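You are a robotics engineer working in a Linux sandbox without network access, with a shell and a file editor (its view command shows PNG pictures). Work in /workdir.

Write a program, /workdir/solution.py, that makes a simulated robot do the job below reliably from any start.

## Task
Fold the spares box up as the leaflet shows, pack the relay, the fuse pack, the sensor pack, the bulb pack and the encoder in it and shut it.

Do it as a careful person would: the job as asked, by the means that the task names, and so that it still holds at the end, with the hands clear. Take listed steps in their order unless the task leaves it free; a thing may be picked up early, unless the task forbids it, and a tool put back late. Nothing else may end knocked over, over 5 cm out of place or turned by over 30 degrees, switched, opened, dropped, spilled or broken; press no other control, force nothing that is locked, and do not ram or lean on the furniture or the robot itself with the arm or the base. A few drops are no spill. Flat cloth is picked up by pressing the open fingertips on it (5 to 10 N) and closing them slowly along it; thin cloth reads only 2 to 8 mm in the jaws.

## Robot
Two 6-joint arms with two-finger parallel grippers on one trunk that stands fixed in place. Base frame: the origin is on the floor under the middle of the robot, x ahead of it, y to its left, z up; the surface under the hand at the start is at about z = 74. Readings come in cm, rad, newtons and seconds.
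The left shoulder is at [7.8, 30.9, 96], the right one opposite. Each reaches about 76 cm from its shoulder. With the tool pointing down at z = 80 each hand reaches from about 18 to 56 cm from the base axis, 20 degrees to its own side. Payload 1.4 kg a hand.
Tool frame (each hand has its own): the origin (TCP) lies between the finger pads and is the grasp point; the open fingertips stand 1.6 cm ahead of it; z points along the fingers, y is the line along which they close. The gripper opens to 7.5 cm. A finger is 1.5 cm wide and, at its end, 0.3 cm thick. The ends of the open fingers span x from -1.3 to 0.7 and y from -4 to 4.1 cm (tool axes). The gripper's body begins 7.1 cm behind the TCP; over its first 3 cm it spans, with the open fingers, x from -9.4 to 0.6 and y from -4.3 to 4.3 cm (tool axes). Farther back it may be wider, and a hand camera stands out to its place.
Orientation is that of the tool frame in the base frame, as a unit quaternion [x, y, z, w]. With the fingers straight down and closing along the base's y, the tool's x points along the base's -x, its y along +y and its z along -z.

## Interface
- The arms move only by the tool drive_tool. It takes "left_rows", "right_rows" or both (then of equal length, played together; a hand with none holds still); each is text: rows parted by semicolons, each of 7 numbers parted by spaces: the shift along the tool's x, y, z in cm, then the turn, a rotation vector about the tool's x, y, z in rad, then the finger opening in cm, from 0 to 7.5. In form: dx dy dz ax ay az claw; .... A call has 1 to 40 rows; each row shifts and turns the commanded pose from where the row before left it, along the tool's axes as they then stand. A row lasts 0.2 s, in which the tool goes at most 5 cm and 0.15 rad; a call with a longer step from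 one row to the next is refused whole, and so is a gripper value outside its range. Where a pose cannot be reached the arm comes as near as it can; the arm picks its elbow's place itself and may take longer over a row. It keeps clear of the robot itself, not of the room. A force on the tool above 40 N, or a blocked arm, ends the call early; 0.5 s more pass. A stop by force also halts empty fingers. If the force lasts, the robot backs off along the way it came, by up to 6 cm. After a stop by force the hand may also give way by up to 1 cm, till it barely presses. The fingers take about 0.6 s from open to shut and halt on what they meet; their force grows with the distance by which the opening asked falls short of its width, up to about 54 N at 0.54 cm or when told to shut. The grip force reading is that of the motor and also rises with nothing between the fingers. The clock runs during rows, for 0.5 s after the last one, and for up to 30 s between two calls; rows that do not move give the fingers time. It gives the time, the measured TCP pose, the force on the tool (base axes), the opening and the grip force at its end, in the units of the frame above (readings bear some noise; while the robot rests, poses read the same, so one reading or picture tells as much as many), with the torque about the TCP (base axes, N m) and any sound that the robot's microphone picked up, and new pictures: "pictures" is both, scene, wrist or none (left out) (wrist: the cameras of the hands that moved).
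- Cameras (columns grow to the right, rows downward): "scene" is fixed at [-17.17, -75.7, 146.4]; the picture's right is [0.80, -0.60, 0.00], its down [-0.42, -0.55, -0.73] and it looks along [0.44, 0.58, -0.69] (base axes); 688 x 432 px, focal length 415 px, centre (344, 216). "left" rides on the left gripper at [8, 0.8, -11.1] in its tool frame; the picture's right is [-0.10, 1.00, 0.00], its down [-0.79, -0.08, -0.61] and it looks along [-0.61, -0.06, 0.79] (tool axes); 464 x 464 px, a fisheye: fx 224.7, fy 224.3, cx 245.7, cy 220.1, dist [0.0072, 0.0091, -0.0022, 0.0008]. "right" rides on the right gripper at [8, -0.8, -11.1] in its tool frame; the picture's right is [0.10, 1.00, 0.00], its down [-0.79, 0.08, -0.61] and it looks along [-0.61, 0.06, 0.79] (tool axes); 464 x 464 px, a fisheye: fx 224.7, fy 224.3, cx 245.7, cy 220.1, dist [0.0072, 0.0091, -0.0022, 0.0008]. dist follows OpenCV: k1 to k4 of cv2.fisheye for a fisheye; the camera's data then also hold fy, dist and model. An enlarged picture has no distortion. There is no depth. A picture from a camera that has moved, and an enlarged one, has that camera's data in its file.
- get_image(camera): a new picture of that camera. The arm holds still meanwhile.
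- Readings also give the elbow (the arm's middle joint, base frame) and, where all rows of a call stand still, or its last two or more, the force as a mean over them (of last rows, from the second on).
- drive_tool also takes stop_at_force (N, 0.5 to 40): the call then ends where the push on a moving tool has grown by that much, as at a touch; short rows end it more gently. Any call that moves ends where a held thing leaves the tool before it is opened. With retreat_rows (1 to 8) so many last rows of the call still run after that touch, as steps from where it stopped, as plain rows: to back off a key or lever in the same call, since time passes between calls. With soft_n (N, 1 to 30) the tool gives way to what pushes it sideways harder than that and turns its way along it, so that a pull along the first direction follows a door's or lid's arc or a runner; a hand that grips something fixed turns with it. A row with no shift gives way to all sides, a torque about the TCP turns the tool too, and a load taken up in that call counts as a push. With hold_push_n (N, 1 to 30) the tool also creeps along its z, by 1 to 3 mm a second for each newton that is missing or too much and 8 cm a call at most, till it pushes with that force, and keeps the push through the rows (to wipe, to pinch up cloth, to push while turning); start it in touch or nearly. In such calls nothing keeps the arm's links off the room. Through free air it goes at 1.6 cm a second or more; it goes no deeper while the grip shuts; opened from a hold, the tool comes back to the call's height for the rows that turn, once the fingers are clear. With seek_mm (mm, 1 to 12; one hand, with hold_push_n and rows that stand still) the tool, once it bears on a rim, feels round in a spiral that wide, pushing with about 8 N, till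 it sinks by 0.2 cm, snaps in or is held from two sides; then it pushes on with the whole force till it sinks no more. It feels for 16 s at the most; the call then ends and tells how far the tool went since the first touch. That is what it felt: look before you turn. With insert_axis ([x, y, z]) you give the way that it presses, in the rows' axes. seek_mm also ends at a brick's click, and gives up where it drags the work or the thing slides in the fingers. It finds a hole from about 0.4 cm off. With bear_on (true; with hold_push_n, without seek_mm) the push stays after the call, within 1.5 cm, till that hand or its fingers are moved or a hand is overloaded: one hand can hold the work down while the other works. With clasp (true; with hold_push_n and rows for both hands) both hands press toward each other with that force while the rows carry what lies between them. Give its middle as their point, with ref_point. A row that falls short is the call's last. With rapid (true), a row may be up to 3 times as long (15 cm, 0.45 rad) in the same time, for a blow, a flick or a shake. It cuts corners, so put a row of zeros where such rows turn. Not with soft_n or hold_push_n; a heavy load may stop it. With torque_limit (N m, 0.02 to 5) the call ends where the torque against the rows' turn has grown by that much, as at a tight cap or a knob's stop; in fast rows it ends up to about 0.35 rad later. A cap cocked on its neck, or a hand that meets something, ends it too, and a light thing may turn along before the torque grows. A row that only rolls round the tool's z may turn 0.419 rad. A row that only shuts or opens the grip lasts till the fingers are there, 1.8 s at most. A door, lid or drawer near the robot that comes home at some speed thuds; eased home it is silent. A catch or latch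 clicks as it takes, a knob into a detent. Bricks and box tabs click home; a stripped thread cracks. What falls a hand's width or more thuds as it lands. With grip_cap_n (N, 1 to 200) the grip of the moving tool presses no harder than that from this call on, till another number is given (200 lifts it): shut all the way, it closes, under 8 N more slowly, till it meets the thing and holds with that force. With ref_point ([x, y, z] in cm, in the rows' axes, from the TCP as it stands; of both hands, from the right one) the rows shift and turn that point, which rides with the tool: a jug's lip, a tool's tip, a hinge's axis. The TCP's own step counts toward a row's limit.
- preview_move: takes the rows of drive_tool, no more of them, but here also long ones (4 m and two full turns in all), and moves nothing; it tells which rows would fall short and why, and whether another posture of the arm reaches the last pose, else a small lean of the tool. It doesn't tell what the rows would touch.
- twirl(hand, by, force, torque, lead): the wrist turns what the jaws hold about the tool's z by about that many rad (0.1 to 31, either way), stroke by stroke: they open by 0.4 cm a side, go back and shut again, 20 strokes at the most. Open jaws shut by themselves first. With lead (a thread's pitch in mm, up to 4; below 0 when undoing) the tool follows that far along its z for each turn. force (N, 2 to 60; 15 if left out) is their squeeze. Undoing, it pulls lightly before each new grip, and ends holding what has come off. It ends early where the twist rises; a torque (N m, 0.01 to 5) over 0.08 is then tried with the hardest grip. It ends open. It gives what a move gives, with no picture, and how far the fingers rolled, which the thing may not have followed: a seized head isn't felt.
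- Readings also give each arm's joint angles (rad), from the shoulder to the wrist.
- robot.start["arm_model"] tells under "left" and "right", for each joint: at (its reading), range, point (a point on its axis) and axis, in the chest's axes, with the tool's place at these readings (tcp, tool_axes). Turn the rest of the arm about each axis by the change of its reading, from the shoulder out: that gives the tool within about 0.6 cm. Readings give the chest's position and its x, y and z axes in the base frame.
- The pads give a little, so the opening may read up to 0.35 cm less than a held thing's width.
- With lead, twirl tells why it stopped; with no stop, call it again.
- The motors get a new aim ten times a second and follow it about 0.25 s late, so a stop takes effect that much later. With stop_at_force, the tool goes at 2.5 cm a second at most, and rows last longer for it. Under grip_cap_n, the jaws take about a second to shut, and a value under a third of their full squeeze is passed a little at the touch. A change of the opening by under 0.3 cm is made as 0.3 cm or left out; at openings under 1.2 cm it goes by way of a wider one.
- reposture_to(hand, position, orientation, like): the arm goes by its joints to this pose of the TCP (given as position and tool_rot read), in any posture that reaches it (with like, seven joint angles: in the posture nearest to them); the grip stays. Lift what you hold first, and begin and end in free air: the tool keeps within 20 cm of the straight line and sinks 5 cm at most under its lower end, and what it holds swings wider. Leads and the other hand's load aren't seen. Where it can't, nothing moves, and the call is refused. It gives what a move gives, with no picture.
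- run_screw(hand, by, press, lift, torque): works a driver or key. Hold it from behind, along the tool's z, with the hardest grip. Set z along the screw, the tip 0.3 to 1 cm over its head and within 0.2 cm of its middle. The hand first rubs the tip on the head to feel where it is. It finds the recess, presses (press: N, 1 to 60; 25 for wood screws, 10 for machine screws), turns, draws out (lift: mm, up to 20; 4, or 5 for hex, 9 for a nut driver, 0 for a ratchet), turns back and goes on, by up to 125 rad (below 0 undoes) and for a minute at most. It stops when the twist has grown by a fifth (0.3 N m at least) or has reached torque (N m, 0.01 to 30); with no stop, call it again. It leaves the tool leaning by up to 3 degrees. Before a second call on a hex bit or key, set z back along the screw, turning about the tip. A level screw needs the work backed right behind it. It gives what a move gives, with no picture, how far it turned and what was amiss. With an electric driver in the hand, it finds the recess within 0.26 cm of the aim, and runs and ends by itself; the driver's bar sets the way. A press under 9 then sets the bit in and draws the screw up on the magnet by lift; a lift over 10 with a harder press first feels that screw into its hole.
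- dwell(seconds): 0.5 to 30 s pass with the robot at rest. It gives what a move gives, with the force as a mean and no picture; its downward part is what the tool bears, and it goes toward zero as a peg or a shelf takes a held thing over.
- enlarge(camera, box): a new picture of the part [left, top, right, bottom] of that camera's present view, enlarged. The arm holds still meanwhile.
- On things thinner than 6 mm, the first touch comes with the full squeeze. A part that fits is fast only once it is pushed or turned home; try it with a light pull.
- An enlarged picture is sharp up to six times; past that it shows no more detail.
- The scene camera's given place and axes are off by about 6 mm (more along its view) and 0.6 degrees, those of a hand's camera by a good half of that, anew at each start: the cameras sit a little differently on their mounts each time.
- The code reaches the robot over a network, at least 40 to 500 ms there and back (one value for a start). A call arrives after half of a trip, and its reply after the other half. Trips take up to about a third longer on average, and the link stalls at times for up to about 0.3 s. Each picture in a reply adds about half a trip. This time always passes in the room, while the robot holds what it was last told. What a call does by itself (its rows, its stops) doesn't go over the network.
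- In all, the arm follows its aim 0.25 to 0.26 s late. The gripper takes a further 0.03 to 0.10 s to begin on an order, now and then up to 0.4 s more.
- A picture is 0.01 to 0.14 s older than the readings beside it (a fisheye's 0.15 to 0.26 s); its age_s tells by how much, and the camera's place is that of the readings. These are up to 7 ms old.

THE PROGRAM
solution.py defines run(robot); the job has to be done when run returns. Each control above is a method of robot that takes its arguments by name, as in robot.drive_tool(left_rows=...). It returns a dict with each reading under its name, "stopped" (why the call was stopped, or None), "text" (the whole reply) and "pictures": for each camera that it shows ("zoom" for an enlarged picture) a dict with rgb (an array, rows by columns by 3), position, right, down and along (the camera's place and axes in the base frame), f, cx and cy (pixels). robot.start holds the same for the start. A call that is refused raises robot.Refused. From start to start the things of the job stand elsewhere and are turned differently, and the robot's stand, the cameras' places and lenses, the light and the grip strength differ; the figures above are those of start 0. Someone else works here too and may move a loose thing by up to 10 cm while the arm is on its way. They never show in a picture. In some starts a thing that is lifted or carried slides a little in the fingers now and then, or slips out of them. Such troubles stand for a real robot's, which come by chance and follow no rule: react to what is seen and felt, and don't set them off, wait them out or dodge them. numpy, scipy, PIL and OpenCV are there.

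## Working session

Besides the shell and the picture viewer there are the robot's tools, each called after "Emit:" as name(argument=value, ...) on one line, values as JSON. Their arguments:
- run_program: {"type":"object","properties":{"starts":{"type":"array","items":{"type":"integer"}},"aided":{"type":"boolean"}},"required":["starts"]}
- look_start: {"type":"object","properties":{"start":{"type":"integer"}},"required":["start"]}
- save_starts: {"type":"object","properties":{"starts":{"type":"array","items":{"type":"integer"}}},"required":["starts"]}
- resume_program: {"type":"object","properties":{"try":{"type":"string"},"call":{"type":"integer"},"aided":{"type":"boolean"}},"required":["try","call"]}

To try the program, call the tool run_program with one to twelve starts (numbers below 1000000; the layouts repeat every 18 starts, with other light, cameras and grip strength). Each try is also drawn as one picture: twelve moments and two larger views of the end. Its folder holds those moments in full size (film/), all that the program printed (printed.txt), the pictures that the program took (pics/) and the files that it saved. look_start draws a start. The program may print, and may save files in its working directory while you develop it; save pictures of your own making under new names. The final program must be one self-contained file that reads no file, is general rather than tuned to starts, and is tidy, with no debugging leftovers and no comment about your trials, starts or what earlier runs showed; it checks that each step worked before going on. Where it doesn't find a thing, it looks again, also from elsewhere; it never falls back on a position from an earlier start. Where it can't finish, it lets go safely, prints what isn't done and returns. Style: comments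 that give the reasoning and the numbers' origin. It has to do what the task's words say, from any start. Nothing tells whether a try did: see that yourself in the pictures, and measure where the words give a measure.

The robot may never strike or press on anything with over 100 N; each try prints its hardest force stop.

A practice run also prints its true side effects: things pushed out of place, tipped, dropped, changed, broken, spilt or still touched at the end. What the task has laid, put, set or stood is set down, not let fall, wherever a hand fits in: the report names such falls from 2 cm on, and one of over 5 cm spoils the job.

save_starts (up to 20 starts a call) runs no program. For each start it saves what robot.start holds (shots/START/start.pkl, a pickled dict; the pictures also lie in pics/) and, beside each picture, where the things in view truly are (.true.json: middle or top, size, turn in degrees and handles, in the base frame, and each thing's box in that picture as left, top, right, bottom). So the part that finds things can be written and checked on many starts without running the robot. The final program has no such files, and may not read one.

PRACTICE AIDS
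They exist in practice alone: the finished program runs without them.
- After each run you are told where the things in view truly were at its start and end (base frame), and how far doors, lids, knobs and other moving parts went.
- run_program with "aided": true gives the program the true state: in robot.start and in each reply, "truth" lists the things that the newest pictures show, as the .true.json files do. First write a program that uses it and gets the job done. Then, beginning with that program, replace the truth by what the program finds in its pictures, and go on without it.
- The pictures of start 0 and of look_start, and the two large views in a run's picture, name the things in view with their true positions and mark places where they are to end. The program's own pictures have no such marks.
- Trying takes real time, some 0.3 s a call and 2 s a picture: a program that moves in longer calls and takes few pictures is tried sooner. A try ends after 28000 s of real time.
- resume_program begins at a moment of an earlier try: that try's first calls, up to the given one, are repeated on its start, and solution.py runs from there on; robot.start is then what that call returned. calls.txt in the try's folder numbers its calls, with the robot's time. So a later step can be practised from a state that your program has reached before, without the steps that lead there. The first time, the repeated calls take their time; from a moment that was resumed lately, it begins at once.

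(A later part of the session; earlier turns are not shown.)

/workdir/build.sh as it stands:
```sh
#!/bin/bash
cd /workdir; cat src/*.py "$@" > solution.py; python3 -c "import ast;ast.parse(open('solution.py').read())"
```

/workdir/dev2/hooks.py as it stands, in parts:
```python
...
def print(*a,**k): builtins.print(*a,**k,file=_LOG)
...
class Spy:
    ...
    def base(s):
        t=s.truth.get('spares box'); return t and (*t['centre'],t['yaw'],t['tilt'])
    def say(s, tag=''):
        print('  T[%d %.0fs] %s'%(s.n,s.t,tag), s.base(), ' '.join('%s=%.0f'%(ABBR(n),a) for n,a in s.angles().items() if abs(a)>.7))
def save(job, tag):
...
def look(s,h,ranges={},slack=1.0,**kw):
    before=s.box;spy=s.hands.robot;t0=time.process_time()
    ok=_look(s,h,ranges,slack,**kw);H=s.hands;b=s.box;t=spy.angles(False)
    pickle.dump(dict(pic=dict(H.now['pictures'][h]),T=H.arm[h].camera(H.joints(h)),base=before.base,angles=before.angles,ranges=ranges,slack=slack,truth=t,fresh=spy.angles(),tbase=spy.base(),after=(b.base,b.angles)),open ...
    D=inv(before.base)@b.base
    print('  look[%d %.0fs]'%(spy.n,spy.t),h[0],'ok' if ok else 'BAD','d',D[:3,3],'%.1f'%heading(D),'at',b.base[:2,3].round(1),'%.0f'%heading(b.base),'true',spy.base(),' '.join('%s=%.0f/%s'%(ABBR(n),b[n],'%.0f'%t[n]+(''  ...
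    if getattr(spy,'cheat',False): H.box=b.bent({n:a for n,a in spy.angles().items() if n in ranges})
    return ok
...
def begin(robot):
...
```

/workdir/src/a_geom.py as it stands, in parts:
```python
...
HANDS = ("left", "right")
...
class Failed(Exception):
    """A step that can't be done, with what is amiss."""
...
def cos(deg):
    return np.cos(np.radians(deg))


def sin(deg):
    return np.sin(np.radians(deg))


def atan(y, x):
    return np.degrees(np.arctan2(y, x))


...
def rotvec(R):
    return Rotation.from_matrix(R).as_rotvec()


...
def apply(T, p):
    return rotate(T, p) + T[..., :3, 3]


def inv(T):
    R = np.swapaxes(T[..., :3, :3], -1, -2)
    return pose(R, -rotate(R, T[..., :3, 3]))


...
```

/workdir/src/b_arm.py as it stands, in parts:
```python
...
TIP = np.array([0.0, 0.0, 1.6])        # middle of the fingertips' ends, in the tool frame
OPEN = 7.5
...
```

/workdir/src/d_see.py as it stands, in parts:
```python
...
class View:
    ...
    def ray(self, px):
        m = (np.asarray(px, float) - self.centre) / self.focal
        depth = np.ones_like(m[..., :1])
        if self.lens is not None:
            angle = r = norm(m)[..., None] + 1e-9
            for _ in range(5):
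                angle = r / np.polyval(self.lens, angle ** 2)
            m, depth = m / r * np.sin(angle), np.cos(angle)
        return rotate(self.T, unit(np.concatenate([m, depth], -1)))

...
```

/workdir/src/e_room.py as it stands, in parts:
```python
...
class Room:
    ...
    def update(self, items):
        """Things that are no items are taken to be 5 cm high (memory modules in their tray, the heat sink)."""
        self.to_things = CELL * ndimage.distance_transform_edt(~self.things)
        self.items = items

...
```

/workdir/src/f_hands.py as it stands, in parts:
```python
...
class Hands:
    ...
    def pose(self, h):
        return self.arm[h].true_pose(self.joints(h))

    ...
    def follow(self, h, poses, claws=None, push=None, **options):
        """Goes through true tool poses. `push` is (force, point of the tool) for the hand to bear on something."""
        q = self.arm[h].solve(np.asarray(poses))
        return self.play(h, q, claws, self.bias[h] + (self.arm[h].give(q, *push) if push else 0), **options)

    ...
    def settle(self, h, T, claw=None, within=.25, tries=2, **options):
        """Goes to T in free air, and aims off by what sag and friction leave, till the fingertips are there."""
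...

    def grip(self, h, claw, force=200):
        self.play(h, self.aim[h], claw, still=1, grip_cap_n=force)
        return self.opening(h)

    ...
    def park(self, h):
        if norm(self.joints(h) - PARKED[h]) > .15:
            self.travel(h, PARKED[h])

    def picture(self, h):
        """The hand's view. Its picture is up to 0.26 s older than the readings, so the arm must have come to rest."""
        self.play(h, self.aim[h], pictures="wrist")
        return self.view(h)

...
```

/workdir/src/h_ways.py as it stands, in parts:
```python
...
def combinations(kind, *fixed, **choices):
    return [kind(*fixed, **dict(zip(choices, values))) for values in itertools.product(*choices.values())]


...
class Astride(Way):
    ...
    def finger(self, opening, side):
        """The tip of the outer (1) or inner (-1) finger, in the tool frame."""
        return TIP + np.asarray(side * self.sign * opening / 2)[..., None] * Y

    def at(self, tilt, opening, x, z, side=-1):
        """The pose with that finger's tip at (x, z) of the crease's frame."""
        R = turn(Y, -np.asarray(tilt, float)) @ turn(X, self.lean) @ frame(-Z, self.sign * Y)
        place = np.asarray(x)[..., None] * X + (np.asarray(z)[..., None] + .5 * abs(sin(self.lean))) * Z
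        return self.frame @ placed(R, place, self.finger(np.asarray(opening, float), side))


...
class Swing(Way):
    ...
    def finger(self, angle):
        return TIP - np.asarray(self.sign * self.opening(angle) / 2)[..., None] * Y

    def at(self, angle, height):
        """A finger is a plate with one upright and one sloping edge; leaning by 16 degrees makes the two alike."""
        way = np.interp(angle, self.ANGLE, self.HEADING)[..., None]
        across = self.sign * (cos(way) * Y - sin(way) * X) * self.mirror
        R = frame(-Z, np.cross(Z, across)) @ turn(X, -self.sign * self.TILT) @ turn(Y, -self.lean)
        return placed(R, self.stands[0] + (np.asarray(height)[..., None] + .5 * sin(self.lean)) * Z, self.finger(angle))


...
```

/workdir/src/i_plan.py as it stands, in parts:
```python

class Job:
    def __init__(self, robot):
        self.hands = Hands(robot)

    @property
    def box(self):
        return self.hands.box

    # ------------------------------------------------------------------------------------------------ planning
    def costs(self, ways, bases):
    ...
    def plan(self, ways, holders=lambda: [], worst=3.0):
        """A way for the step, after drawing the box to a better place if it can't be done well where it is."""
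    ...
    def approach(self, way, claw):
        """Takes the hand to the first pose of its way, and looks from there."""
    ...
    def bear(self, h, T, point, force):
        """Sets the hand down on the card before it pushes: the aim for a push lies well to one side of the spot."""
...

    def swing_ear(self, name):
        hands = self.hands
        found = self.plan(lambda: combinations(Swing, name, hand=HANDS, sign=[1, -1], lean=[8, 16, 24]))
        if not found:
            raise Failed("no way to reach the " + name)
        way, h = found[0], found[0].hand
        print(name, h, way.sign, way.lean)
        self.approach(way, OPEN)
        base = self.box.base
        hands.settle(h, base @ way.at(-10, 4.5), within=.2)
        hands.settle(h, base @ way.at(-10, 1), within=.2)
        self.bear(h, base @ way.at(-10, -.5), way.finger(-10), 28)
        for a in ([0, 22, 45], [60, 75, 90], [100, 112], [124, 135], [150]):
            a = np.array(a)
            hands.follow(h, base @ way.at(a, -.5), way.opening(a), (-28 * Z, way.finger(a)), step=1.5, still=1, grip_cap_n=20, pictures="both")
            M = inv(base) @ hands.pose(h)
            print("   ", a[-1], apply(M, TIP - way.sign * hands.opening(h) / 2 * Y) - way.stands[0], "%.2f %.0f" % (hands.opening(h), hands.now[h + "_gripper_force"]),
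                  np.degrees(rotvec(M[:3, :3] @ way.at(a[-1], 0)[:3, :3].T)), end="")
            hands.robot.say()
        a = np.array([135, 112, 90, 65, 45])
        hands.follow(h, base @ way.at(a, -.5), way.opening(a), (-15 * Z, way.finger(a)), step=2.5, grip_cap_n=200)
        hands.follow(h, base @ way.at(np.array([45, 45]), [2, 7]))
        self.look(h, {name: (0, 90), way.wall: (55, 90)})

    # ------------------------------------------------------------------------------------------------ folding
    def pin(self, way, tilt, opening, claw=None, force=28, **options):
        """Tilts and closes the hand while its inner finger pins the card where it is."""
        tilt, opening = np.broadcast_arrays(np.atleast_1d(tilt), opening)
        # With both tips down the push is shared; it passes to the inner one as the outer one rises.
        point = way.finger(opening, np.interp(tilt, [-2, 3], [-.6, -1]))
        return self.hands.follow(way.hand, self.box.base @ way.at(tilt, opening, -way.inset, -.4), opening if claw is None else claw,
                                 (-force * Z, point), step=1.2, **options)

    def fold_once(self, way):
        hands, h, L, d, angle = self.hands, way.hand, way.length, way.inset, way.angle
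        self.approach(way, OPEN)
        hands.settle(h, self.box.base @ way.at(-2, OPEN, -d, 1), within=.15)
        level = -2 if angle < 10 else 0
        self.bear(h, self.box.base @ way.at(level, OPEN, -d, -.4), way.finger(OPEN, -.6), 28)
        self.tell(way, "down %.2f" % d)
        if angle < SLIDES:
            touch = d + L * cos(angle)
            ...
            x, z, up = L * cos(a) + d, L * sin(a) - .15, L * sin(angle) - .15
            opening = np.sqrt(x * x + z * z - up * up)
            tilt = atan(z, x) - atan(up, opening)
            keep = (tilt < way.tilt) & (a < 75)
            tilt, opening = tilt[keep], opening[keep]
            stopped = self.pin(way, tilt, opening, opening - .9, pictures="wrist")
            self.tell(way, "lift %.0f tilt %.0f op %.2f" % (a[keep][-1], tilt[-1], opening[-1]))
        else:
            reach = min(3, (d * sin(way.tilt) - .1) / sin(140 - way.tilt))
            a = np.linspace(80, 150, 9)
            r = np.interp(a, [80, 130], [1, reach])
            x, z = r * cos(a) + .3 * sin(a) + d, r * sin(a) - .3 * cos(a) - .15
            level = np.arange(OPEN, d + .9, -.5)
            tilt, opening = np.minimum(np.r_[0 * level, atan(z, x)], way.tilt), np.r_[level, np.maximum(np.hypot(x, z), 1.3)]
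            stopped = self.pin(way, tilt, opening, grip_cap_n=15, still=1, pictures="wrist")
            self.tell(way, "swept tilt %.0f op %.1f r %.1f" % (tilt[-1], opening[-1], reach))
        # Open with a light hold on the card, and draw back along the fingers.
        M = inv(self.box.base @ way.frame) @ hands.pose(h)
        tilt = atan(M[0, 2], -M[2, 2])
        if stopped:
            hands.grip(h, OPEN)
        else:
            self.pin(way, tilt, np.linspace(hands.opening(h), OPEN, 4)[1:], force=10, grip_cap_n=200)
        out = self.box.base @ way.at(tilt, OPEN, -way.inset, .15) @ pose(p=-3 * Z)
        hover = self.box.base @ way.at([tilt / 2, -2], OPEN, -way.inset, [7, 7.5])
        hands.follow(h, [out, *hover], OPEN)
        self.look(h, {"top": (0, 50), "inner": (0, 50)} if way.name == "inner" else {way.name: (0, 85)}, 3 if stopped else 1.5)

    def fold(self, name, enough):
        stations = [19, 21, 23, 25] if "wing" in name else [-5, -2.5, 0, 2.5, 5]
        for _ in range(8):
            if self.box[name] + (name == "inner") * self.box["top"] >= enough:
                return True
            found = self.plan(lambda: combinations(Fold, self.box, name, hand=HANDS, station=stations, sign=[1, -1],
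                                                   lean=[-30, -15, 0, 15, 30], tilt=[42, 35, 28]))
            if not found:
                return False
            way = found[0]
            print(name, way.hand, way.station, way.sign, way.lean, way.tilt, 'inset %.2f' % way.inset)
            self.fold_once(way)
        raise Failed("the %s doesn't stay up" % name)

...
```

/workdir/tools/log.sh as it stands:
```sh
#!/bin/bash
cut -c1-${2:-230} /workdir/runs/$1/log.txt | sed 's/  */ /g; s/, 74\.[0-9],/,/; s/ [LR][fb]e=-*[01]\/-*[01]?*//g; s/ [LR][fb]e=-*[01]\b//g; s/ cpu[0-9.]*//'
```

View /workdir/pics/a.png

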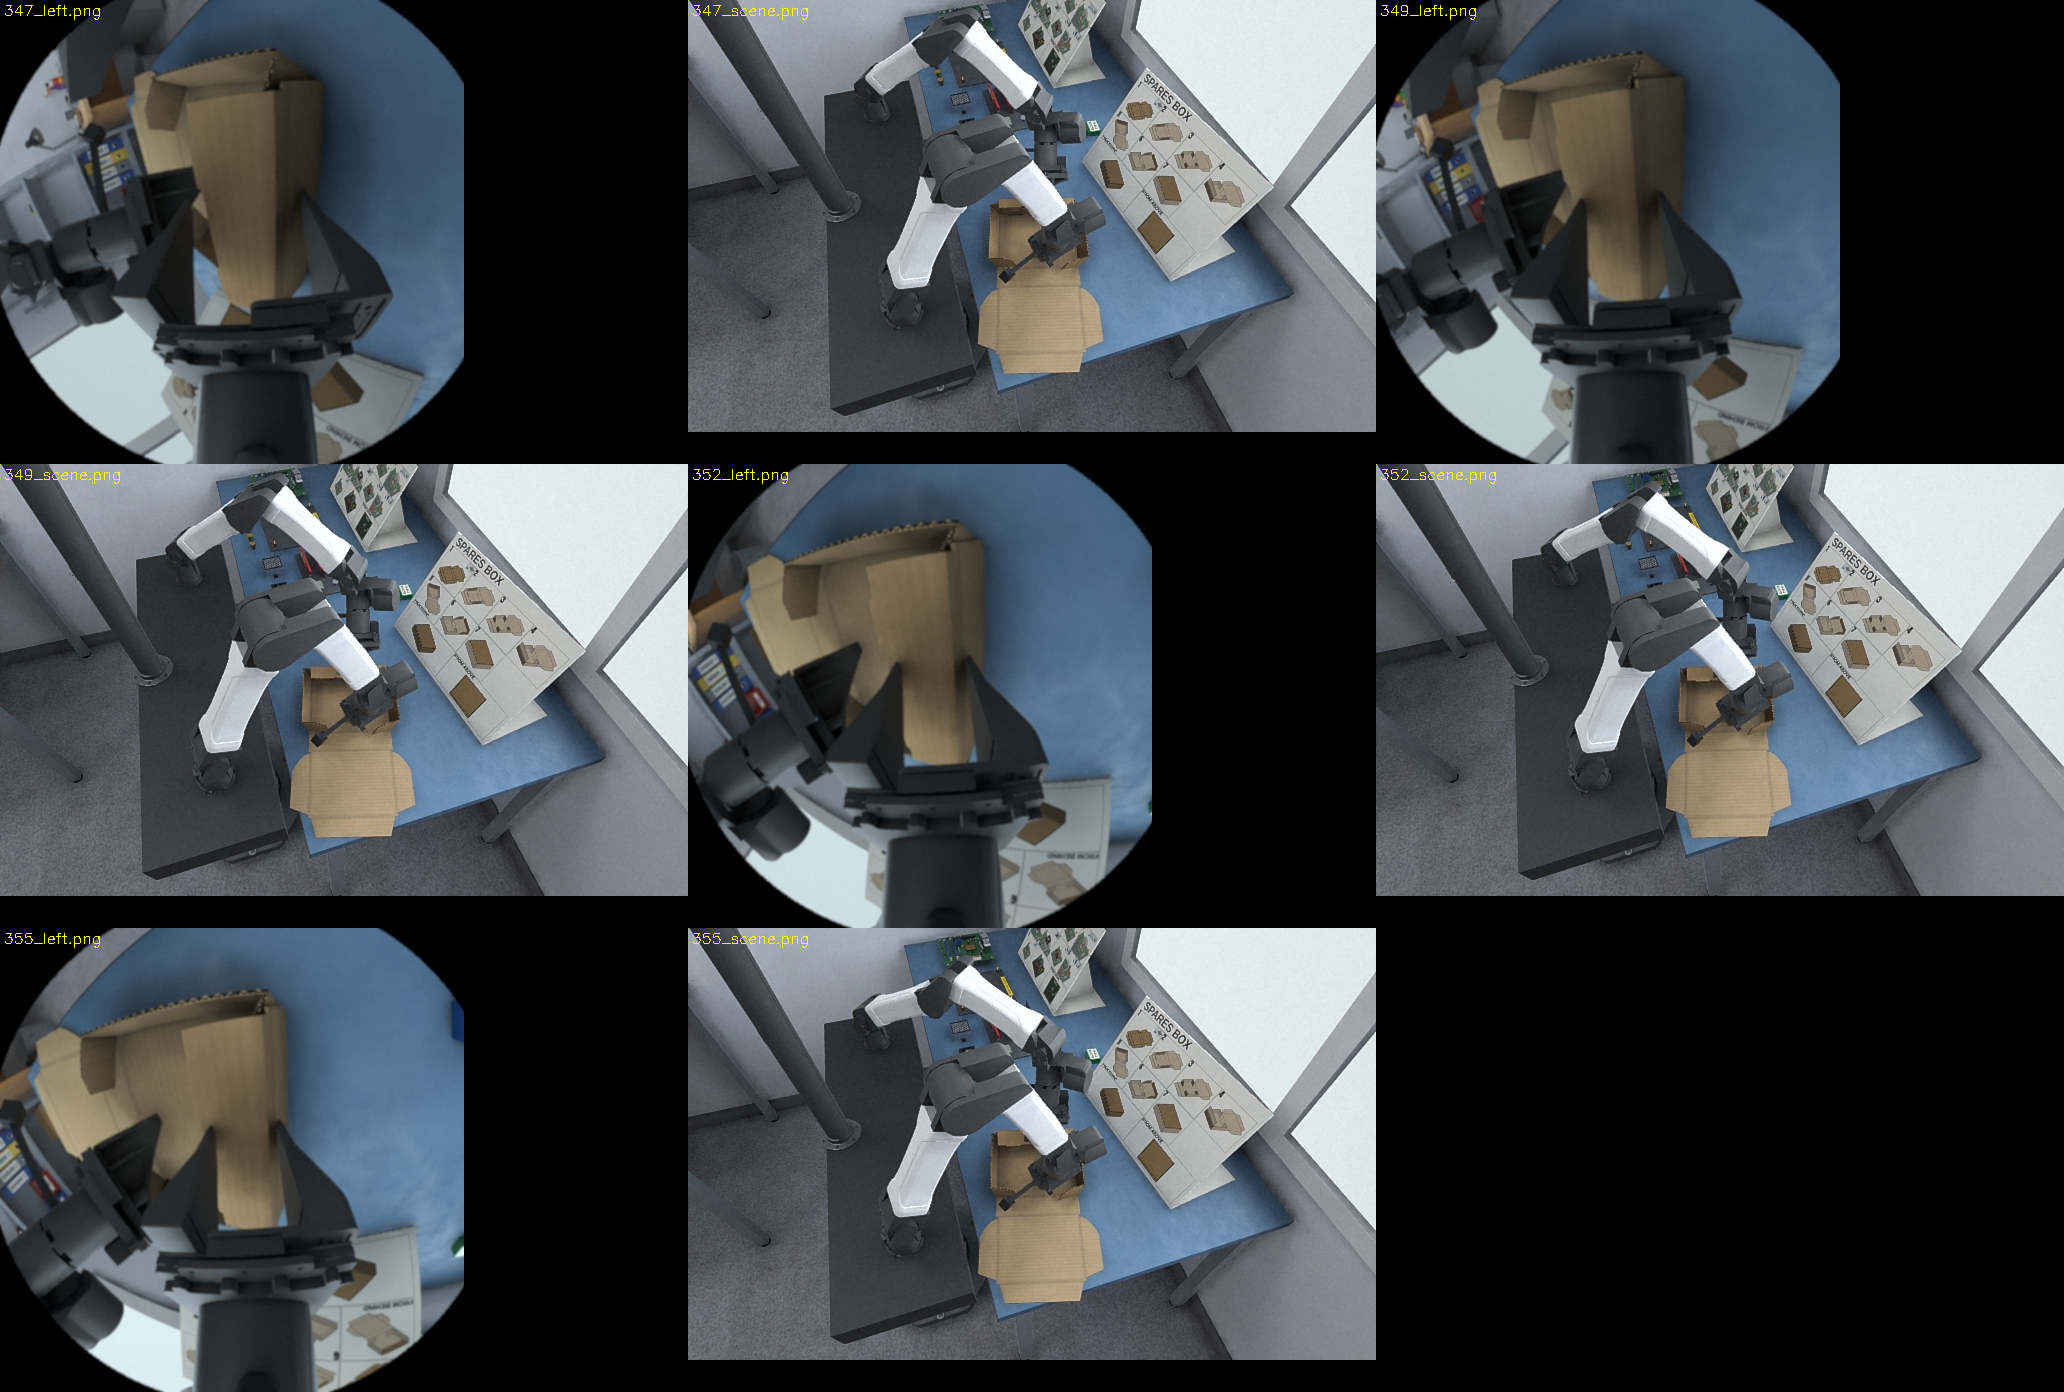

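```bash
cd /workdir && tools/log.sh 029_start17 | sed 's/ [LR]be=[0-9\/?]*//g' | tail -32 | cut -c1-200; tools/log.sh 020_start17 | tail -22 | cut -c1-200
cat > dev2/x5.py <<'EOF'

def run(robot):
    job,tag=begin(robot);job.hands.robot.cheat=True
    self=job;hands=job.hands;spy=hands.robot
    try:
      for name,mode in (('right side','flat'),('left side','dwell')):
        way,_ = self.plan(lambda: combinations(Fold, self.box, name, hand=HANDS, station=[-5,-2.5,0,2.5,5], sign=[1, -1], lean=[-30, -15, 0, 15, 30], tilt=[42, 35, 28]))
        print(name, way.hand, way.station, way.sign, way.lean, way.tilt, 'inset %.2f' % way.inset)
        h,L,d=way.hand,way.length,way.inset
        self.approach(way, OPEN)
        hands.settle(h, self.box.base @ way.at(-2, OPEN, -d, 1), within=.15)
        self.bear(h, self.box.base @ way.at(0, OPEN, -d, -.4), way.finger(OPEN, -.6), 28)
        reach = 3.3
        a = np.linspace(80, 140, 7)
        r = np.interp(a, [80, 130], [1, reach])
        x, z = r * cos(a) + .3 * sin(a) + d, r * sin(a) - .3 * cos(a) - .15
        level = np.arange(OPEN, d + .9, -.5)
        tilt, opening = np.minimum(np.r_[0 * level, atan(z, x)], way.tilt), np.r_[level, np.maximum(np.hypot(x, z), 1.3)]
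        self.pin(way, tilt, opening, grip_cap_n=15, still=1, pictures="wrist")
        self.tell(way,'swept')
        if mode=='flat':
            for a,share in ((150,0),(160,.5),(170,.8),(180,1),(190,1)):
                x, z = reach * cos(a) + .3 * sin(a) + d, reach * sin(a) - .3 * cos(a) - .15
                tilt,op=atan(z,x),np.hypot(x,z)
                st=hands.follow(h,self.box.base@way.at(tilt,op,-d,-.4),op,(-26*Z,way.finger(op,share)),step=1,still=2,grip_cap_n=200,pictures='wrist')
                self.tell(way,'a=%d'%a)
                if st: break
        else:
            for k in range(2):
                hands.robot.dwell(seconds=15);hands.picture(h);self.tell(way,'dwelt')
        hands.follow(h,self.box.base@way.at([30,35,35],np.array([3,5,OPEN]),-d,-.2),[3,5,OPEN],(-8*Z,way.finger(np.array([3,5,OPEN]),-1)),step=1.5,grip_cap_n=200)
        out = self.box.base @ way.at(35, OPEN, -way.inset, .15) @ pose(p=-3 * Z)
        hover = self.box.base @ way.at([17, -2], OPEN, -way.inset, [7, 7.5])
        hands.follow(h, [out, *hover], OPEN)
        self.look(h,{name:(0,100)},1.5)
        hands.robot.dwell(seconds=15)
        self.look(h,{name:(0,100)},1.5)
      save(job,'sides')
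    except Exception: print(traceback.format_exc()[-900:])
EOF
./build.sh dev2/hooks.py dev2/x5.py
```

```text
restored /workdir/runs/027_start17/ck_210_inner.pkl 0.000
roll 2 1 0 -45 [[0. 5. 0.15]] 0.7504684573968898
 look[215 441s] l ok d [-0.17 -0.27 -0.02] -0.4 at [ 36.6 -14.5] 163 true (37.6, -14.5, 164.0, 0) top=10/11 inner=65/65 back=1/0 lid=-1/0? Rside=67/66 Rfe=74/74 Lside=68/66 Lfe=68/69?
 lifted: in [-2.01 0.07 8.6 ] out [3.26 0.18 3.25] tilt -45.5 op 7.51 g0 F [ 1 3 -3] T[218 446s] (37.6, -14.5, 164.0, 0) inner=104 front=7 Rfe=74 top=18 Lfe=69 Rside=66
 look[220 448s] l ok d [-0.13 -0.2 0.02] 0.1 at [ 36.8 -14.4] 163 true (37.6, -14.5, 164.0, 0) front=1/1 top=11/11 inner=65/66 back=1/0 lid=-1/0? Rside=67/66 Rfe=74/74 Lside=68/66 Lfe=68/69? Lwing=1/0
 under: in [-0.5 0.3 5.02] out [ 4.9 0.52 -0.2 ] tilt -44.0 op 7.51 g0 F [-1 7 4] T[223 453s] (37.6, -14.5, 164.0, 0) inner=66 top=11 Rfe=74 Lfe=68 Rside=66
 lag [-0.26 1.6 1.67] F [2.04 0.94 1.08] op 7.51 g0 T[224 455s] (37.6, -14.5, 164.0, 0) inner=66 top=11 front=3 Rfe=74 Lfe=68 Rside=66
 lag [-0.29 0.72 -0.8 ] F [2.67 7.69 5.08] op 7.51 g0 T[225 456s] (37.6, -14.5, 164.0, 0) inner=66 top=11 front=50 Rfe=74 Lfe=68 Rside=66
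 lag [-0.78 -3.93 -2.73] F [-1.26 16.76 -3.01] op 7.51 g0 T[226 458s] (37.6, -14.5, 164.0, 0) inner=55 top=12 front=98 Rfe=118 Rside=70 Lside=70
 lag [-0.28 -2.95 -2.52] F [-0.02 4.73 -3.86] op 7.47 g0 T[227 460s] (37.6, -14.5, 164.0, 0) inner=65 top=12 front=90 Rfe=109 Rside=70 Lside=70
 lag [-0.13 -1.56 -2.52] F [ 0.84 -2.46 -4.9 ] op 7.44 g0 T[228 461s] (37.6, -14.5, 164.0, 0) inner=72 top=12 front=76 Rfe=91 Rside=70 Lfe=91
 lag [-0.07 -0.71 -1.9 ] F [ -0.16 -2.29 -12.74] op 4.37 g0 T[229 464s] (37.6, -14.5, 164.0, 0) inner=78 top=12 front=67 Rfe=81 Rside=72 Lfe=81
 lag [-0.06 -0.7 -1.89] F [ -0.27 -0.89 -14.4 ] op 4.37 g0 T[230 465s] (37.6, -14.5, 164.0, 0) inner=78 top=12 front=67 Rfe=81 Rside=72 Lfe=81
 lag [-0.16 -0.97 -2.46] F [ -0.08 0.14 -14.37] op 4.37 g0 T[231 466s] (37.6, -14.5, 164.0, 0) inner=79 top=12 front=67 Rfe=81 Rside=72 Lfe=81
 lag [-0.16 -0.97 -2.37] F [ 0.72 0.22 -14.53] op 4.37 g0 T[232 467s] (37.6, -14.5, 164.0, 0) inner=80 top=12 front=67 Rfe=82 Rside=72 Lfe=82
 lag [-0.07 -3.2 -2.04] F [ 1.34 0.31 -14.57] op 3.96 g0 T[233 468s] (37.6, -14.5, 164.0, 0) inner=79 top=12 front=92 Rfe=119 Rside=78 Lfe=119
 lag [-0.14 -3.16 -2.01] F [ 0.87 -2.94 -13.62] op 3.96 g0 T[234 469s] (37.6, -14.5, 164.0, 0) inner=80 top=12 front=92 Rfe=120 Rside=79 Lfe=120
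 lag [-0.18 -2.98 -2.52] F [ 1.84 -3.72 -12.78] op 3.37 g0 T[235 471s] (37.6, -14.5, 164.0, 0) inner=82 top=12 front=90 Rfe=117 Rside=79 Lfe=117
 lag [-0.22 -2.9 -2.48] F [ 3.49 -4.8 -12.36] op 3.37 g0 T[236 472s] (37.6, -14.5, 164.0, 0) inner=82 top=12 front=90 Rfe=116 Rside=79 Lfe=116
 lag [-0.16 -3.06 -2.73] F [ 4.58 -5.59 -11.97] op 2.55 g0 T[237 474s] (37.6, -14.5, 164.0, 0) inner=83 top=12 front=90 Rfe=117 Rside=80 Lfe=117
 lag [-0.16 -3.06 -2.73] F [ 4.6 -5.59 -11.96] op 2.55 g0 T[238 475s] (37.6, -14.5, 164.0, 0) inner=83 top=12 front=90 Rfe=117 Rside=80 Lfe=117
 lag [-0.14 -3.13 -2.83] F [ 4.73 -5.68 -11.85] op 1.48 g0 T[239 476s] (37.6, -14.5, 164.0, 0) inner=83 top=12 front=92 Rfe=121 Rside=82 Lfe=121
 lag [-0.22 -3.19 -2.77] F [ 4.56 -5.57 -11.97] op 1.48 g0 T[240 477s] (37.6, -14.5, 164.0, 0) inner=84 top=12 front=92 Rfe=121 Rside=83 Lfe=121
 lag [-0.25 -3.17 -2.67] F [ 4.51 -5.52 -12.03] op 0.89 g0 T[241 478s] (37.6, -14.5, 164.0, 0) inner=84 top=13 front=93 Rfe=122 Rside=84 Lfe=122
 lag [-0.09 -3.22 -2.77] F [ 4.45 -5.49 -12.08] op 0.85 g0 T[242 480s] (37.6, -14.5, 164.0, 0) inner=84 top=13 front=92 Rfe=122 Rside=84 Lfe=122
 pinched: in [-3.2 0.21 4.23] out [-3.2 0.21 4.23] tilt -6.8 op 0.00 g46 F [-5 -3 19]
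 eased: in [-3.37 0.08 4.63] out [-3.37 0.08 4.63] tilt -6.8 op 0.00 g46 F [-10 8 8] T[244 482s] (37.6, -14.5, 164.0, 0) inner=86 top=14 front=90 Rfe=119 Rside=84 Lfe=119
 look[248 488s] l BAD d [0. 0. 0.] -0.0 at [ 36.8 -14.4] 163 true (37.6, -14.5, 164.0, 0) front=90/50 top=90/11 inner=90/66 back=1/0 lid=-1/0? Rside=90/73 Rfe=90/75 Lside=90/70? Lfe=90/72 Lwing=1/0?
CK 248 front 488s
 swept tilt 36 op 2.0 r 2.1: in [-3.76 -0.11 -0.76] out [-2.09 -0.09 0.4 ] tilt 34.8 op 2.04 g0 F [-3 -1 28] T[92 210s] (38.8, -12.4, 154.0, 0) Lside=134 Rside=72
 look[95 216s] r ok d [ 0.19 -0.01 0.01] -0.0 at [ 37.8 -12.4] 153 true (38.6, -12.4, 154.0, 0) Rside=73/72 Lside=71/70
CK 95 sides 216s
right back ear left 1.2 holder [[ 0. 10.5 0.15]] 1.6
 look[100 230s] l ok d [-0.05 0. 0.02] 0.2 at [ 37.8 -12.4] 153 true (38.6, -12.4, 154.0, 0) Rside=72/72 Lside=70/70
 T[103 236s] [ 0.31 -1.17 1.43] (38.6, -12.4, 154.0, 0) Rside=93 Lside=70
 look[105 239s] l ok d [-0.12 -0.02 -0.01] -0.1 at [ 37.9 -12.4] 153 true (38.6, -12.4, 154.0, 0) back=1/0 Rside=72/73 Lside=70/70
right back ear right 0.8 holder [[ 5. -4. 0.15]] 2.1
Traceback (most recent call last):
 File "solution.py", line 1235, in run
 if job.box[name]<68: job.swing_ear(name)
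 ~~~~~~~~~~~~~^^^^^^
 File "solution.py", line 1056, in swing_ear
 self.hold_down(way, holder, 0)
 ~~~~~~~~~~~~~~^^^^^^^^^^^^^^^^
 File "solution.py", line 1037, in hold_down
 hands.travel(w.hand, goal, c, grip_cap_n=200)
 ~~~~~~~~~~~~^^^^^^^^^^^^^^^^^^^^^^^^^^^^^^^^^
 File "solution.py", line 703, in travel
 raise Failed("the %s hand did not get to its place %s" % (h, np.degrees(self.joints(h) - self.aim[h])))
<run_path>.Failed: the right hand did not get to its place [-21.16 10.67 -17.27 -2.91 18.38 -88.32]
```

Emit:
resume_program(try="020_start17", call=95, aided=true)

```text
start 17: the program ran to its end; ended at 330 s after 33 calls; force stops 1, the hardest at 42 N; side effects: none; picture: runs/033_start17/film.png
truly, at the start (base frame, cm): spares box middle [39.9, -12.5, 74.1], turned 154.0 degrees; relay middle [29.3, 21.8, 75.1], turned 90.0 degrees; spares box inside top [39.8, -12.7, 74.3], turned 154.0 degrees; fuse pack middle [22.9, 12.3, 74.9], turned 36.0 degrees; sensor pack middle [33.9, 12.2, 75.1], turned 84.0 degrees; bulb pack middle [66.1, 18.2, 75.0], turned -96.0 degrees; encoder middle [55.9, 17.6, 75.2], turned 4.0 degrees; spares box right side middle [29.0, -7.2, 74.1], turned to 0.0 degrees (shut 90.0, open 0.0); processor middle [41.1, 28.2, 76.0], turned -90.0 degrees; processor fan middle [30.1, 31.0, 74.7], turned -90.0 degrees; spares box right front ear middle [33.8, 2.4, 74.1], turned to -0.0 degrees (shut 90.0, open 0.0); spares box right back ear middle [24.4, -16.6, 74.1], turned to 0.0 degrees (shut 90.0, open 0.0); coin cell middle [47.1, 28.2, 76.0], turned -90.0 degrees; spares box front wall middle [44.5, -3.0, 74.1], turned to -0.0 degrees (shut 90.0, open 0.0); spares box back wall middle [35.2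, -22.0, 74.1], turned to -0.0 degrees (shut 90.0, open 0.0); spares box wall top middle [45.7, -0.6, 74.1], turned to -0.0 degrees (shut 90.0, open 0.0)
truly, at the end (base frame, cm): spares box middle [39.9, -13.4, 74.1], turned 153.0 degrees; relay middle [29.3, 21.8, 75.1], turned 90.0 degrees; spares box inside top [39.8, -13.5, 74.3], turned 153.0 degrees; fuse pack middle [22.9, 12.3, 74.9], turned 36.0 degrees; sensor pack middle [33.9, 12.2, 75.1], turned 84.0 degrees; bulb pack middle [66.1, 18.2, 75.0], turned -96.0 degrees; encoder middle [55.9, 17.6, 75.2], turned 4.0 degrees; spares box left side middle [48.9, -17.9, 76.5], turned to 80.7 degrees (shut 90.0, open 0.0); spares box left back ear middle [44.1, -27.3, 76.5], turned to -0.2 degrees (shut 90.0, open 0.0); spares box back wall middle [35.1, -22.8, 74.2], turned to 0.0 degrees (shut 90.0, open 0.0); spares box left front ear middle [53.7, -8.4, 76.5], turned to -0.2 degrees (shut 90.0, open 0.0); spares box left lid wing middle [40.3, -37.1, 74.2], turned to 0.0 degrees (shut 90.0, open 0.0); spares box front wall middle [44.7, -4.0, 74.2], turned to 0.2 degrees (shut 90.0, open 0.0); spares box right side middle [31.2, -8.9, 76.6], turned to 86.7 degrees (shut 90.0, open 0.0); spares box lid middle [30.6, -31.8, 74.2], turned to -0.0 degrees (shut 90.0, open 0.0); spares box right back ear middle [25.8, -17.9, 76.5], turned to -15.0 degrees (shut 90.0, open 0.0)
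truly, parts that move: spares box right side turns from 90 (shut) to 0 (open) degrees: 0 at the start, 0 to 149.3 on the way, 86.7 at the end; spares box right front ear turns from 90 (shut) to 0 (open) degrees: -0 at the start, -33.9 to -0 on the way, -14.9 at the end; spares box right back ear turns from 90 (shut) to 0 (open) degrees: 0 at the start, -34.3 to 0 on the way, -15 at the end; spares box front wall turns from 90 (shut) to 0 (open) degrees: -0 at the start, -0 to 0.2 on the way, 0.2 at the end; spares box back wall turns from 90 (shut) to 0 (open) degrees: -0 at the start, -0 to 0.3 on the way, 0 at the end; spares box wall top turns from 90 (shut) to 0 (open) degrees: -0 at the start, -0 to -0 on the way, -0 at the end; spares box left side turns from 90 (shut) to 0 (open) degrees: 70.2 at the start, 69.9 to 134.6 on the way, 80.7 at the end; spares box left back ear turns from 90 (shut) to 0 (open) degrees: -0.4 at the start, -0.8 to -0.2 on the way, -0.2 at the end
```

```bash
cd /workdir && tools/log.sh 033_start17 | cut -c1-220
```

```text
restored /workdir/runs/020_start17/ck_95_sides.pkl 0.000
right side right 5 1 0 42 inset 5.46
 look[97 219s] r ok d [ 0.17 -0.18 -0.05] 0.1 at [ 37.7 -12.1] 153 true (38.6, -12.4, 154.0, 0) Rside=73/72 Lside=71/70
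 bear [-4.1, 0.2, 30.2]
 swept: in [-5.64 0.11 -0.29] out [-2.53 0.12 1.79] tilt 33.7 op 3.74 g0 F [-1 0 31] T[101 228s] (38.6, -12.4, 154.0, 0) Rside=135 Lside=70
 a=150: in [-5.41 0.09 -0.25] out [-2.65 0.09 1.53] tilt 32.7 op 3.29 g2 F [ 4 1 28] T[102 229s] (38.6, -12.4, 154.0, 0) Rside=141 Rbe=-13 Rfe=-13 Lside=70
 a=160: in [-4.93 0.13 -0.2 ] out [-2.44 0.09 1.19] tilt 29.1 op 2.85 g4 F [ 5 1 27] T[103 230s] (38.6, -12.4, 154.0, 0) Rside=145 Rbe=-24 Rfe=-24 Lside=70
 a=170: in [-4.07 0.24 -0.16] out [-1.82 0.19 0.72] tilt 21.3 op 2.41 g5 F [ 3 1 28] T[104 232s] (38.6, -12.4, 154.0, 0) Rside=148 Rbe=-32 Rfe=-32 Lside=70
 a=180: in [-3.76 0.51 0.23] out [-1.52 0.47 0.57] tilt 8.7 op 2.26 g9 F [ 3 1 33] T[105 234s] (38.6, -12.4, 154.0, 0) Rside=149 Rbe=-34 Rfe=-34 Lside=70
 [106] STOP stopped in row 5 (right hand): the force on the tool passed its limit at 42 N (the readings are from after the stop); the commanded pose is now the measured one
 a=190: in [-3.07 0.79 1.58] out [-0.96 0.73 1.58] tilt 0.1 op 2.11 g1 F [-4 -1 4] T[106 236s] (38.7, -12.6, 154.0, 0) Rbe=-15 Rside=117 Rfe=-15 Lside=70
 look[109 241s] r ok d [-1.84 0.09 -0. ] -0.7 at [ 39.3 -13.1] 153 true (40.2, -13.3, 153.0, 0) back=1/-0 Rside=87/8755 Lside=71/70
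 look[111 259s] r ok d [ 0.05 0.08 -0.01] -0.1 at [ 39.2 -13.1] 153 true (40.2, -13.3, 153.0, 0) back=1/-0 Rside=87/8755 Lside=72/70 Lfe=-2/-0?
left side right 5 -1 0 42 inset 5.38
 look[114 264s] r ok d [-0.29 0.03 0.05] -0.1 at [ 39.5 -13.3] 153 true (40.2, -13.3, 153.0, 0) Rside=87/875?5 Lside=71/70
 bear [4.2, 0.6, 29.3]
 swept: in [-6.08 -0.22 -0.78] out [-2.97 -0.17 1.22] tilt 32.7 op 3.70 g0 F [ 1 2 32] T[119 274s] (40.2, -13.3, 153.0, 0) Lside=135 Rside=87 Rbe=-15
 dwelt: in [-6.06 -0.34 -0.79] out [-2.96 -0.29 1.22] tilt 33.0 op 3.70 g0 F [ 1 2 31] T[121 290s] (40.2, -13.3, 153.0, 0) Lside=134 Rside=87 Rbe=-15
 dwelt: in [-6.02 -0.34 -0.76] out [-2.93 -0.29 1.26] tilt 33.2 op 3.70 g0 F [ 0 0 32] T[123 307s] (40.3, -13.3, 153.0, 0) Lside=134 Rside=87 Rbe=-15
 look[126 312s] r ok d [0.23 0.25 0.02] -0.3 at [ 39.2 -13.4] 152 true (39.9, -13.4, 153.0, 0) Rside=87/875?5 Lside=82/81
 look[128 330s] r ok d [ 0.04 -0.01 -0. ] 0.1 at [ 39.1 -13.3] 152 true (39.9, -13.4, 153.0, 0) lid=-1/-0 Rside=88/875?5 Lside=82/81
CK 128 sides 330s
```

```bash
cd /workdir && python3 - <<'EOF'
import re
p='src/i_plan.py';s=open(p).read()
s=s.replace('''    def swing_ear(self, name):''','''    def swing_ear(self, name, seconds):''')
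s=s.replace('''        for a in ([0, 22, 45], [60, 75, 90], [100, 112], [124, 135], [150]):
            a = np.array(a)
            hands.follow(h, base @ way.at(a, -.5), way.opening(a), (-28 * Z, way.finger(a)), step=1.5, still=1, grip_cap_n=20, pictures="both")
            M = inv(base) @ hands.pose(h)
            print("   ", a[-1], apply(M, TIP - way.sign * hands.opening(h) / 2 * Y) - way.stands[0], "%.2f %.0f" % (hands.opening(h), hands.now[h + "_gripper_force"]),
                  np.degrees(rotvec(M[:3, :3] @ way.at(a[-1], 0)[:3, :3].T)), end="")
            hands.robot.say()
''','''        a = np.array([0, 22, 45, 60, 75, 90, 100, 112, 124, 135, 150])
        hands.follow(h, base @ way.at(a, -.5), way.opening(a), (-28 * Z, way.finger(a)), step=1.5, still=1, grip_cap_n=20, pictures="wrist")
        hands.robot.say("hold %.0f" % seconds)
        hands.wait(seconds)
''')
s=s.replace('''self.look(h, {name: (0, 90), way.wall: (55, 90)})''','''self.look(h, {name: (0, 111), way.wall: (66, 99)})''')
s=s.replace('''def fold_once(self, way):''','''def fold_once(self, way, seconds):''')
s=s.replace('''            reach = min(3, (d * sin(way.tilt) - .1) / sin(140 - way.tilt))
            a = np.linspace(80, 150, 9)''','''            reach = min(3.3, (d * sin(way.tilt) - .1) / sin(140 - way.tilt))
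            a = np.linspace(80, 146, 9)''')
s=s.replace('''            self.tell(way, "swept tilt %.0f op %.1f r %.1f" % (tilt[-1], opening[-1], reach))
''','''            self.tell(way, "swept tilt %.0f op %.1f r %.1f hold %.0f" % (tilt[-1], opening[-1], reach, seconds))
            hands.wait(seconds * (not stopped))
''')
s=s.replace('''{"top": (0, 50), "inner": (0, 50)} if way.name == "inner" else {way.name: (0, 85)}''','''{"top": (0, 30), "inner": (0, 90)} if way.name == "inner" else {way.name: (0, 120)}''')
s=s.replace('''            self.fold_once(way)
''','''            self.fold_once(way, setting_time(way.angle, enough))
''')
s=s.replace('''class Job:
''','''def setting_time(angle, enough):
    """A crease bent to 135 degrees springs back to 70, and to one degree more for every 3 s that it is held."""
    return np.clip(3 * (enough + 2 - max(angle, 70)), 0, 45)


class Job:
''')
open(p,'w').write(s)
p='src/f_hands.py';s=open(p).read()
s=s.replace('''    def grip(self, h''','''    def wait(self, seconds):
        for _ in range(int(np.ceil(seconds / 30)) * (seconds > .5)):
            self.now.update(self.robot.dwell(seconds=float(seconds / np.ceil(seconds / 30))))

    def grip(self, h''')
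open(p,'w').write(s)
EOF
cat > dev2/x2.py <<'EOF'

def run(robot):
    job,tag=begin(robot);job.hands.robot.cheat=True
    try:
        job.hands.park('left')
        for name in ('right side','left side','right side'):
            if not job.fold(name,85): print('NO WAY',name)
        save(job,'sides')
        for name in ('right back ear','left back ear','left front ear','right front ear'):
            for k in range(2):
                if job.box[name]<82: job.swing_ear(name,setting_time(job.box[name],82))
        save(job,'ears')
        job.fold('inner',70)
        save(job,'inner')
    except Exception: print(traceback.format_exc()[-900:])
EOF
./build.sh dev2/hooks.py dev2/x2.py
```

```text
(no output)
```

Emit:
resume_program(try="017_start17", call=34, aided=true)

```text
start 17: the program ran to its end; ended at 386 s after 77 calls; force stops 1, the hardest at 40 N; side effects: none; picture: runs/034_start17/film.png
truly, at the start (base frame, cm): spares box middle [39.9, -12.5, 74.1], turned 154.0 degrees; relay middle [29.3, 21.8, 75.1], turned 90.0 degrees; spares box inside top [39.8, -12.7, 74.3], turned 154.0 degrees; fuse pack middle [22.9, 12.3, 74.9], turned 36.0 degrees; sensor pack middle [33.9, 12.2, 75.1], turned 84.0 degrees; bulb pack middle [66.1, 18.2, 75.0], turned -96.0 degrees; encoder middle [55.9, 17.6, 75.2], turned 4.0 degrees; spares box right side middle [29.0, -7.2, 74.1], turned to 0.0 degrees (shut 90.0, open 0.0); processor middle [41.1, 28.2, 76.0], turned -90.0 degrees; processor fan middle [30.1, 31.0, 74.7], turned -90.0 degrees; spares box right front ear middle [33.8, 2.4, 74.1], turned to -0.0 degrees (shut 90.0, open 0.0); spares box right back ear middle [24.4, -16.6, 74.1], turned to 0.0 degrees (shut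 90.0, open 0.0); coin cell middle [47.1, 28.2, 76.0], turned -90.0 degrees; spares box front wall middle [44.5, -3.0, 74.1], turned to -0.0 degrees (shut 90.0, open 0.0); spares box back wall middle [35.2, -22.0, 74.1], turned to -0.0 degrees (shut 90.0, open 0.0); spares box wall top middle [45.7, -0.6, 74.1], turned to -0.0 degrees (shut 90.0, open 0.0)
truly, at the end (base frame, cm): spares box middle [40.9, -13.5, 74.1], turned 154.0 degrees; relay middle [29.3, 21.8, 75.1], turned 90.0 degrees; spares box inside top [40.9, -13.7, 74.3], turned 154.0 degrees; fuse pack middle [22.9, 12.3, 74.9], turned 36.0 degrees; sensor pack middle [33.9, 12.2, 75.1], turned 84.0 degrees; bulb pack middle [66.1, 18.2, 75.0], turned -96.0 degrees; encoder middle [55.9, 17.6, 75.2], turned 4.0 degrees; spares box right side middle [32.0, -9.2, 76.5], turned to 82.7 degrees (shut 90.0, open 0.0); spares box right back ear middle [27.4, -18.6, 76.5], turned to -1.1 degrees (shut 90.0, open 0.0); spares box back wall middle [36.3, -23.0, 74.2], turned to 0.1 degrees (shut 90.0, open 0.0); spares box right front ear middle [36.6, 0.5, 76.5], turned to -1.1 degrees (shut 90.0, open 0.0); spares box right lid wing middle [21.9, -27.6, 74.2], turned to 0.0 degrees (shut 90.0, open 0.0); spares box lid middle [32.0, -32.1, 74.2], turned to -0.1 degrees (shut 90.0, open 0.0); spares box front wall middle [45.5, -4.0, 74.2], turned to 0.5 degrees (shut 90.0, open 0.0); spares box wall top middle [46.7, -1.5, 74.2], turned to -0.1 degrees (shut 90.0, open 0.0); spares box left side middle [51.8, -18.8, 74.2], turned to 0.1 degrees (shut 90.0, open 0.0)
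truly, parts that move: spares box right side turns from 90 (shut) to 0 (open) degrees: 0 at the start, 0 to 138.8 on the way, 82.7 at the end; spares box right front ear turns from 90 (shut) to 0 (open) degrees: -0 at the start, -8.9 to -0 on the way, -1.1 at the end; spares box right back ear turns from 90 (shut) to 0 (open) degrees: 0 at the start, -8.8 to 0.1 on the way, -1.1 at the end; spares box front wall turns from 90 (shut) to 0 (open) degrees: -0 at the start, -0 to 0.5 on the way, 0.5 at the end; spares box back wall turns from 90 (shut) to 0 (open) degrees: -0 at the start, -0 to 0.3 on the way, 0.1 at the end; spares box wall top turns from 90 (shut) to 0 (open) degrees: -0 at the start, -0.1 to -0 on the way, -0.1 at the end; spares box inner wall turns from 90 (shut) to 0 (open) degrees: 0 at the start, 0 to 0 on the way, -0 at the end; spares box left front ear turns from 90 (shut) to 0 (open) degrees: -0 at the start, -0 to -0 on the way, -0 at the end
```

```bash
cd /workdir; tools/log.sh 034_start17 | grep -v "bear\|down \|squeeze" | cut -c1-200
```

```text
restored /workdir/runs/017_start17/ck_34_survey.pkl 0.000
right side right 5 1 0 42 inset 2.08
 look[37 104s] r ok d [ 0.07 0. -0.04] -0.0 at [ 38.9 -12.4] 153 true (39.9, -12.5, 154.0, 0)
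 lift 56 tilt 40 op 6.17: in [-1.82 0.17 -0.21] out [2.48 0.19 3.36] tilt 39.7 op 5.59 g7 F [-1 1 26] T[44 121s] (39.6, -12.4, 154.0, 0) Rside=58
 [45] STOP stopped in row 1 (right hand): the force on the tool passed its limit at 40 N (the readings are from after the stop); the commanded pose is now the measured one
 look[47 125s] r ok d [-1.12 0.01 0.06] -0.0 at [ 39.9 -12.9] 153 true (40.8, -13.2, 154.0, 0) Rside=27/27
right side right 5 1 0 42 inset 2.62
 swept tilt 36 op 1.7 r 1.7 hold 45: in [-2.72 0.36 -0.38] out [-1.34 0.36 0.61] tilt 35.8 op 1.70 g0 F [ 2 1 30] T[54 139s] (40.8, -13.2, 154.0, 0) Rside=130
 look[59 191s] r ok d [-0.01 0.06 -0.02] 0.0 at [ 39.8 -13. ] 153 true (40.8, -13.2, 154.0, 0) Rside=77/78
right side right 5 1 0 42 inset 5.60
 swept tilt 33 op 3.6 r 3.3 hold 28: in [-5.61 0.3 -0.32] out [-2.56 0.28 1.65] tilt 32.9 op 3.63 g0 F [ 4 0 29] T[63 201s] (40.7, -13.2, 154.0, 0) Rside=137 Rbe=-5 Rfe=-5
 look[67 235s] r ok d [-0.05 -0. 0.01] 0.1 at [ 39.9 -13. ] 153 true (40.7, -13.2, 154.0, 0) Rside=82/82
right side right 5 1 0 42 inset 5.60
 swept tilt 33 op 3.6 r 3.3 hold 15: in [-5.5 0.44 -0.34] out [-2.49 0.42 1.62] tilt 33.0 op 3.59 g0 F [ 6 2 28] T[71 246s] (40.7, -13.2, 154.0, 0) Rside=138 Rbe=-7 Rfe=-7
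 look[75 267s] r ok d [ 0.01 0.13 -0.03] 0.2 at [ 39.8 -13.1] 153 true (40.8, -13.3, 154.0, 0) Rside=83/83
right side right 5 1 0 42 inset 5.60
 swept tilt 33 op 3.6 r 3.3 hold 13: in [-5.67 0.17 -0.29] out [-2.62 0.17 1.68] tilt 32.9 op 3.63 g0 F [ 5 1 28] T[79 277s] (40.8, -13.3, 154.0, 0) Rside=137 Rbe=-5 Rfe=-5
 look[83 296s] r ok d [0. 0.04 0.01] 0.1 at [ 39.8 -13.2] 154 true (40.8, -13.3, 154.0, 0) Rside=83/83
right side right 5 1 0 42 inset 5.60
 swept tilt 33 op 3.6 r 3.3 hold 13: in [-5.73 0.22 -0.32] out [-2.66 0.22 1.62] tilt 32.3 op 3.63 g1 F [ 4 1 29] T[87 306s] (40.7, -13.3, 154.0, 0) Rside=138 Rbe=-8 Rfe=-8
 look[91 325s] r ok d [-0.14 -0.03 0.01] 0.0 at [ 40. -13.2] 154 true (40.9, -13.4, 154.0, 0) Rside=83/83
right side right 5 1 0 42 inset 5.60
 swept tilt 33 op 3.6 r 3.3 hold 13: in [-5.62 0.17 -0.34] out [-2.58 0.22 1.63] tilt 33.0 op 3.63 g0 F [ 4 1 28] T[97 337s] (40.9, -13.4, 154.0, 0) Rside=137 Rbe=-4 Rfe=-4
 look[101 356s] r ok d [-0. 0.08 -0.01] 0.1 at [ 39.9 -13.3] 154 true (40.9, -13.5, 154.0, 0) Rside=83/83
right side right 5 1 0 42 inset 5.60
 swept tilt 33 op 3.6 r 3.3 hold 13: in [-5.66 0.2 -0.3 ] out [-2.5 0.22 1.69] tilt 32.2 op 3.74 g0 F [ 4 2 29] T[107 367s] (40.9, -13.5, 154.0, 0) Rside=135
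 look[111 386s] r ok d [-0.06 -0.03 0.01] -0.0 at [ 40. -13.3] 154 true (40.9, -13.5, 154.0, 0) Rside=83/83
Traceback (most recent call last):
 File "solution.py", line 1361, in run
 if not job.fold(name,85): print('NO WAY',name)
 ~~~~~~~~^^^^^^^^^
 File "solution.py", line 1197, in fold
 raise Failed("the %s doesn't stay up" % name)
<run_path>.Failed: the right side doesn't stay up
```

```bash
cd /workdir && python3 - <<'EOF'
p='src/i_plan.py';s=open(p).read()
s=s.replace('''def setting_time(angle, enough):
    """A crease bent to 135 degrees springs back to 70, and to one degree more for every 3 s that it is held."""
    return np.clip(3 * (enough + 2 - max(angle, 70)), 0, 45)
''','''SETTING = 20                           # s; a crease keeps 55 % of a bend at once, and 64 % if it is held this long
''')
s=s.replace('''self.fold_once(way, setting_time(way.angle, enough))''','''self.fold_once(way, SETTING * (way.angle > 50))''')
s=s.replace('''    def pin(self, way, tilt, opening, claw=None, force=28, **options):''','''    def pin(self, way, tilt, opening, claw=None, force=26, on=-1, **options):''')
s=s.replace('''np.interp(tilt, [-2, 3], [-.6, -1]))''','''np.interp(tilt, [-2, 3], [-.6, -1]) + on + 1)''')
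s=s.replace('''            a = np.linspace(80, 146, 9)''','''            a = np.linspace(80, 155, 10)''')
s=s.replace('''            stopped = self.pin(way, tilt, opening, grip_cap_n=15, still=1, pictures="wrist")''','''            stopped = self.pin(way, tilt, opening, on=np.interp(np.r_[0 * level, a], [135, 155], [-1, 0]), grip_cap_n=15, still=1, pictures="wrist")''')
s=s.replace('''force=10, grip_cap_n=200)''','''force=10)''')
s=s.replace('''        for _ in range(8):
            if self.box[name] + (name == "inner") * self.box["top"] >= enough:
                return True
''','''        for _ in range(5):
            if self.box[name] + (name == "inner") * self.box["top"] >= enough:
                return True
''')
s=s.replace('''        raise Failed("the %s doesn't stay up" % name)
''','')
open(p,'w').write(s)
EOF
sed -i 's/job.fold(name,85)/job.fold(name,82)/; s/job.box\[name\]<82: job.swing_ear(name,setting_time(job.box\[name\],82))/job.box[name]<78: job.swing_ear(name,SETTING)/; s/job.fold(.inner.,70)/job.fold("inner",80)/' dev2/x2.py
./build.sh dev2/hooks.py dev2/x2.py
```

```text
(no output)
```

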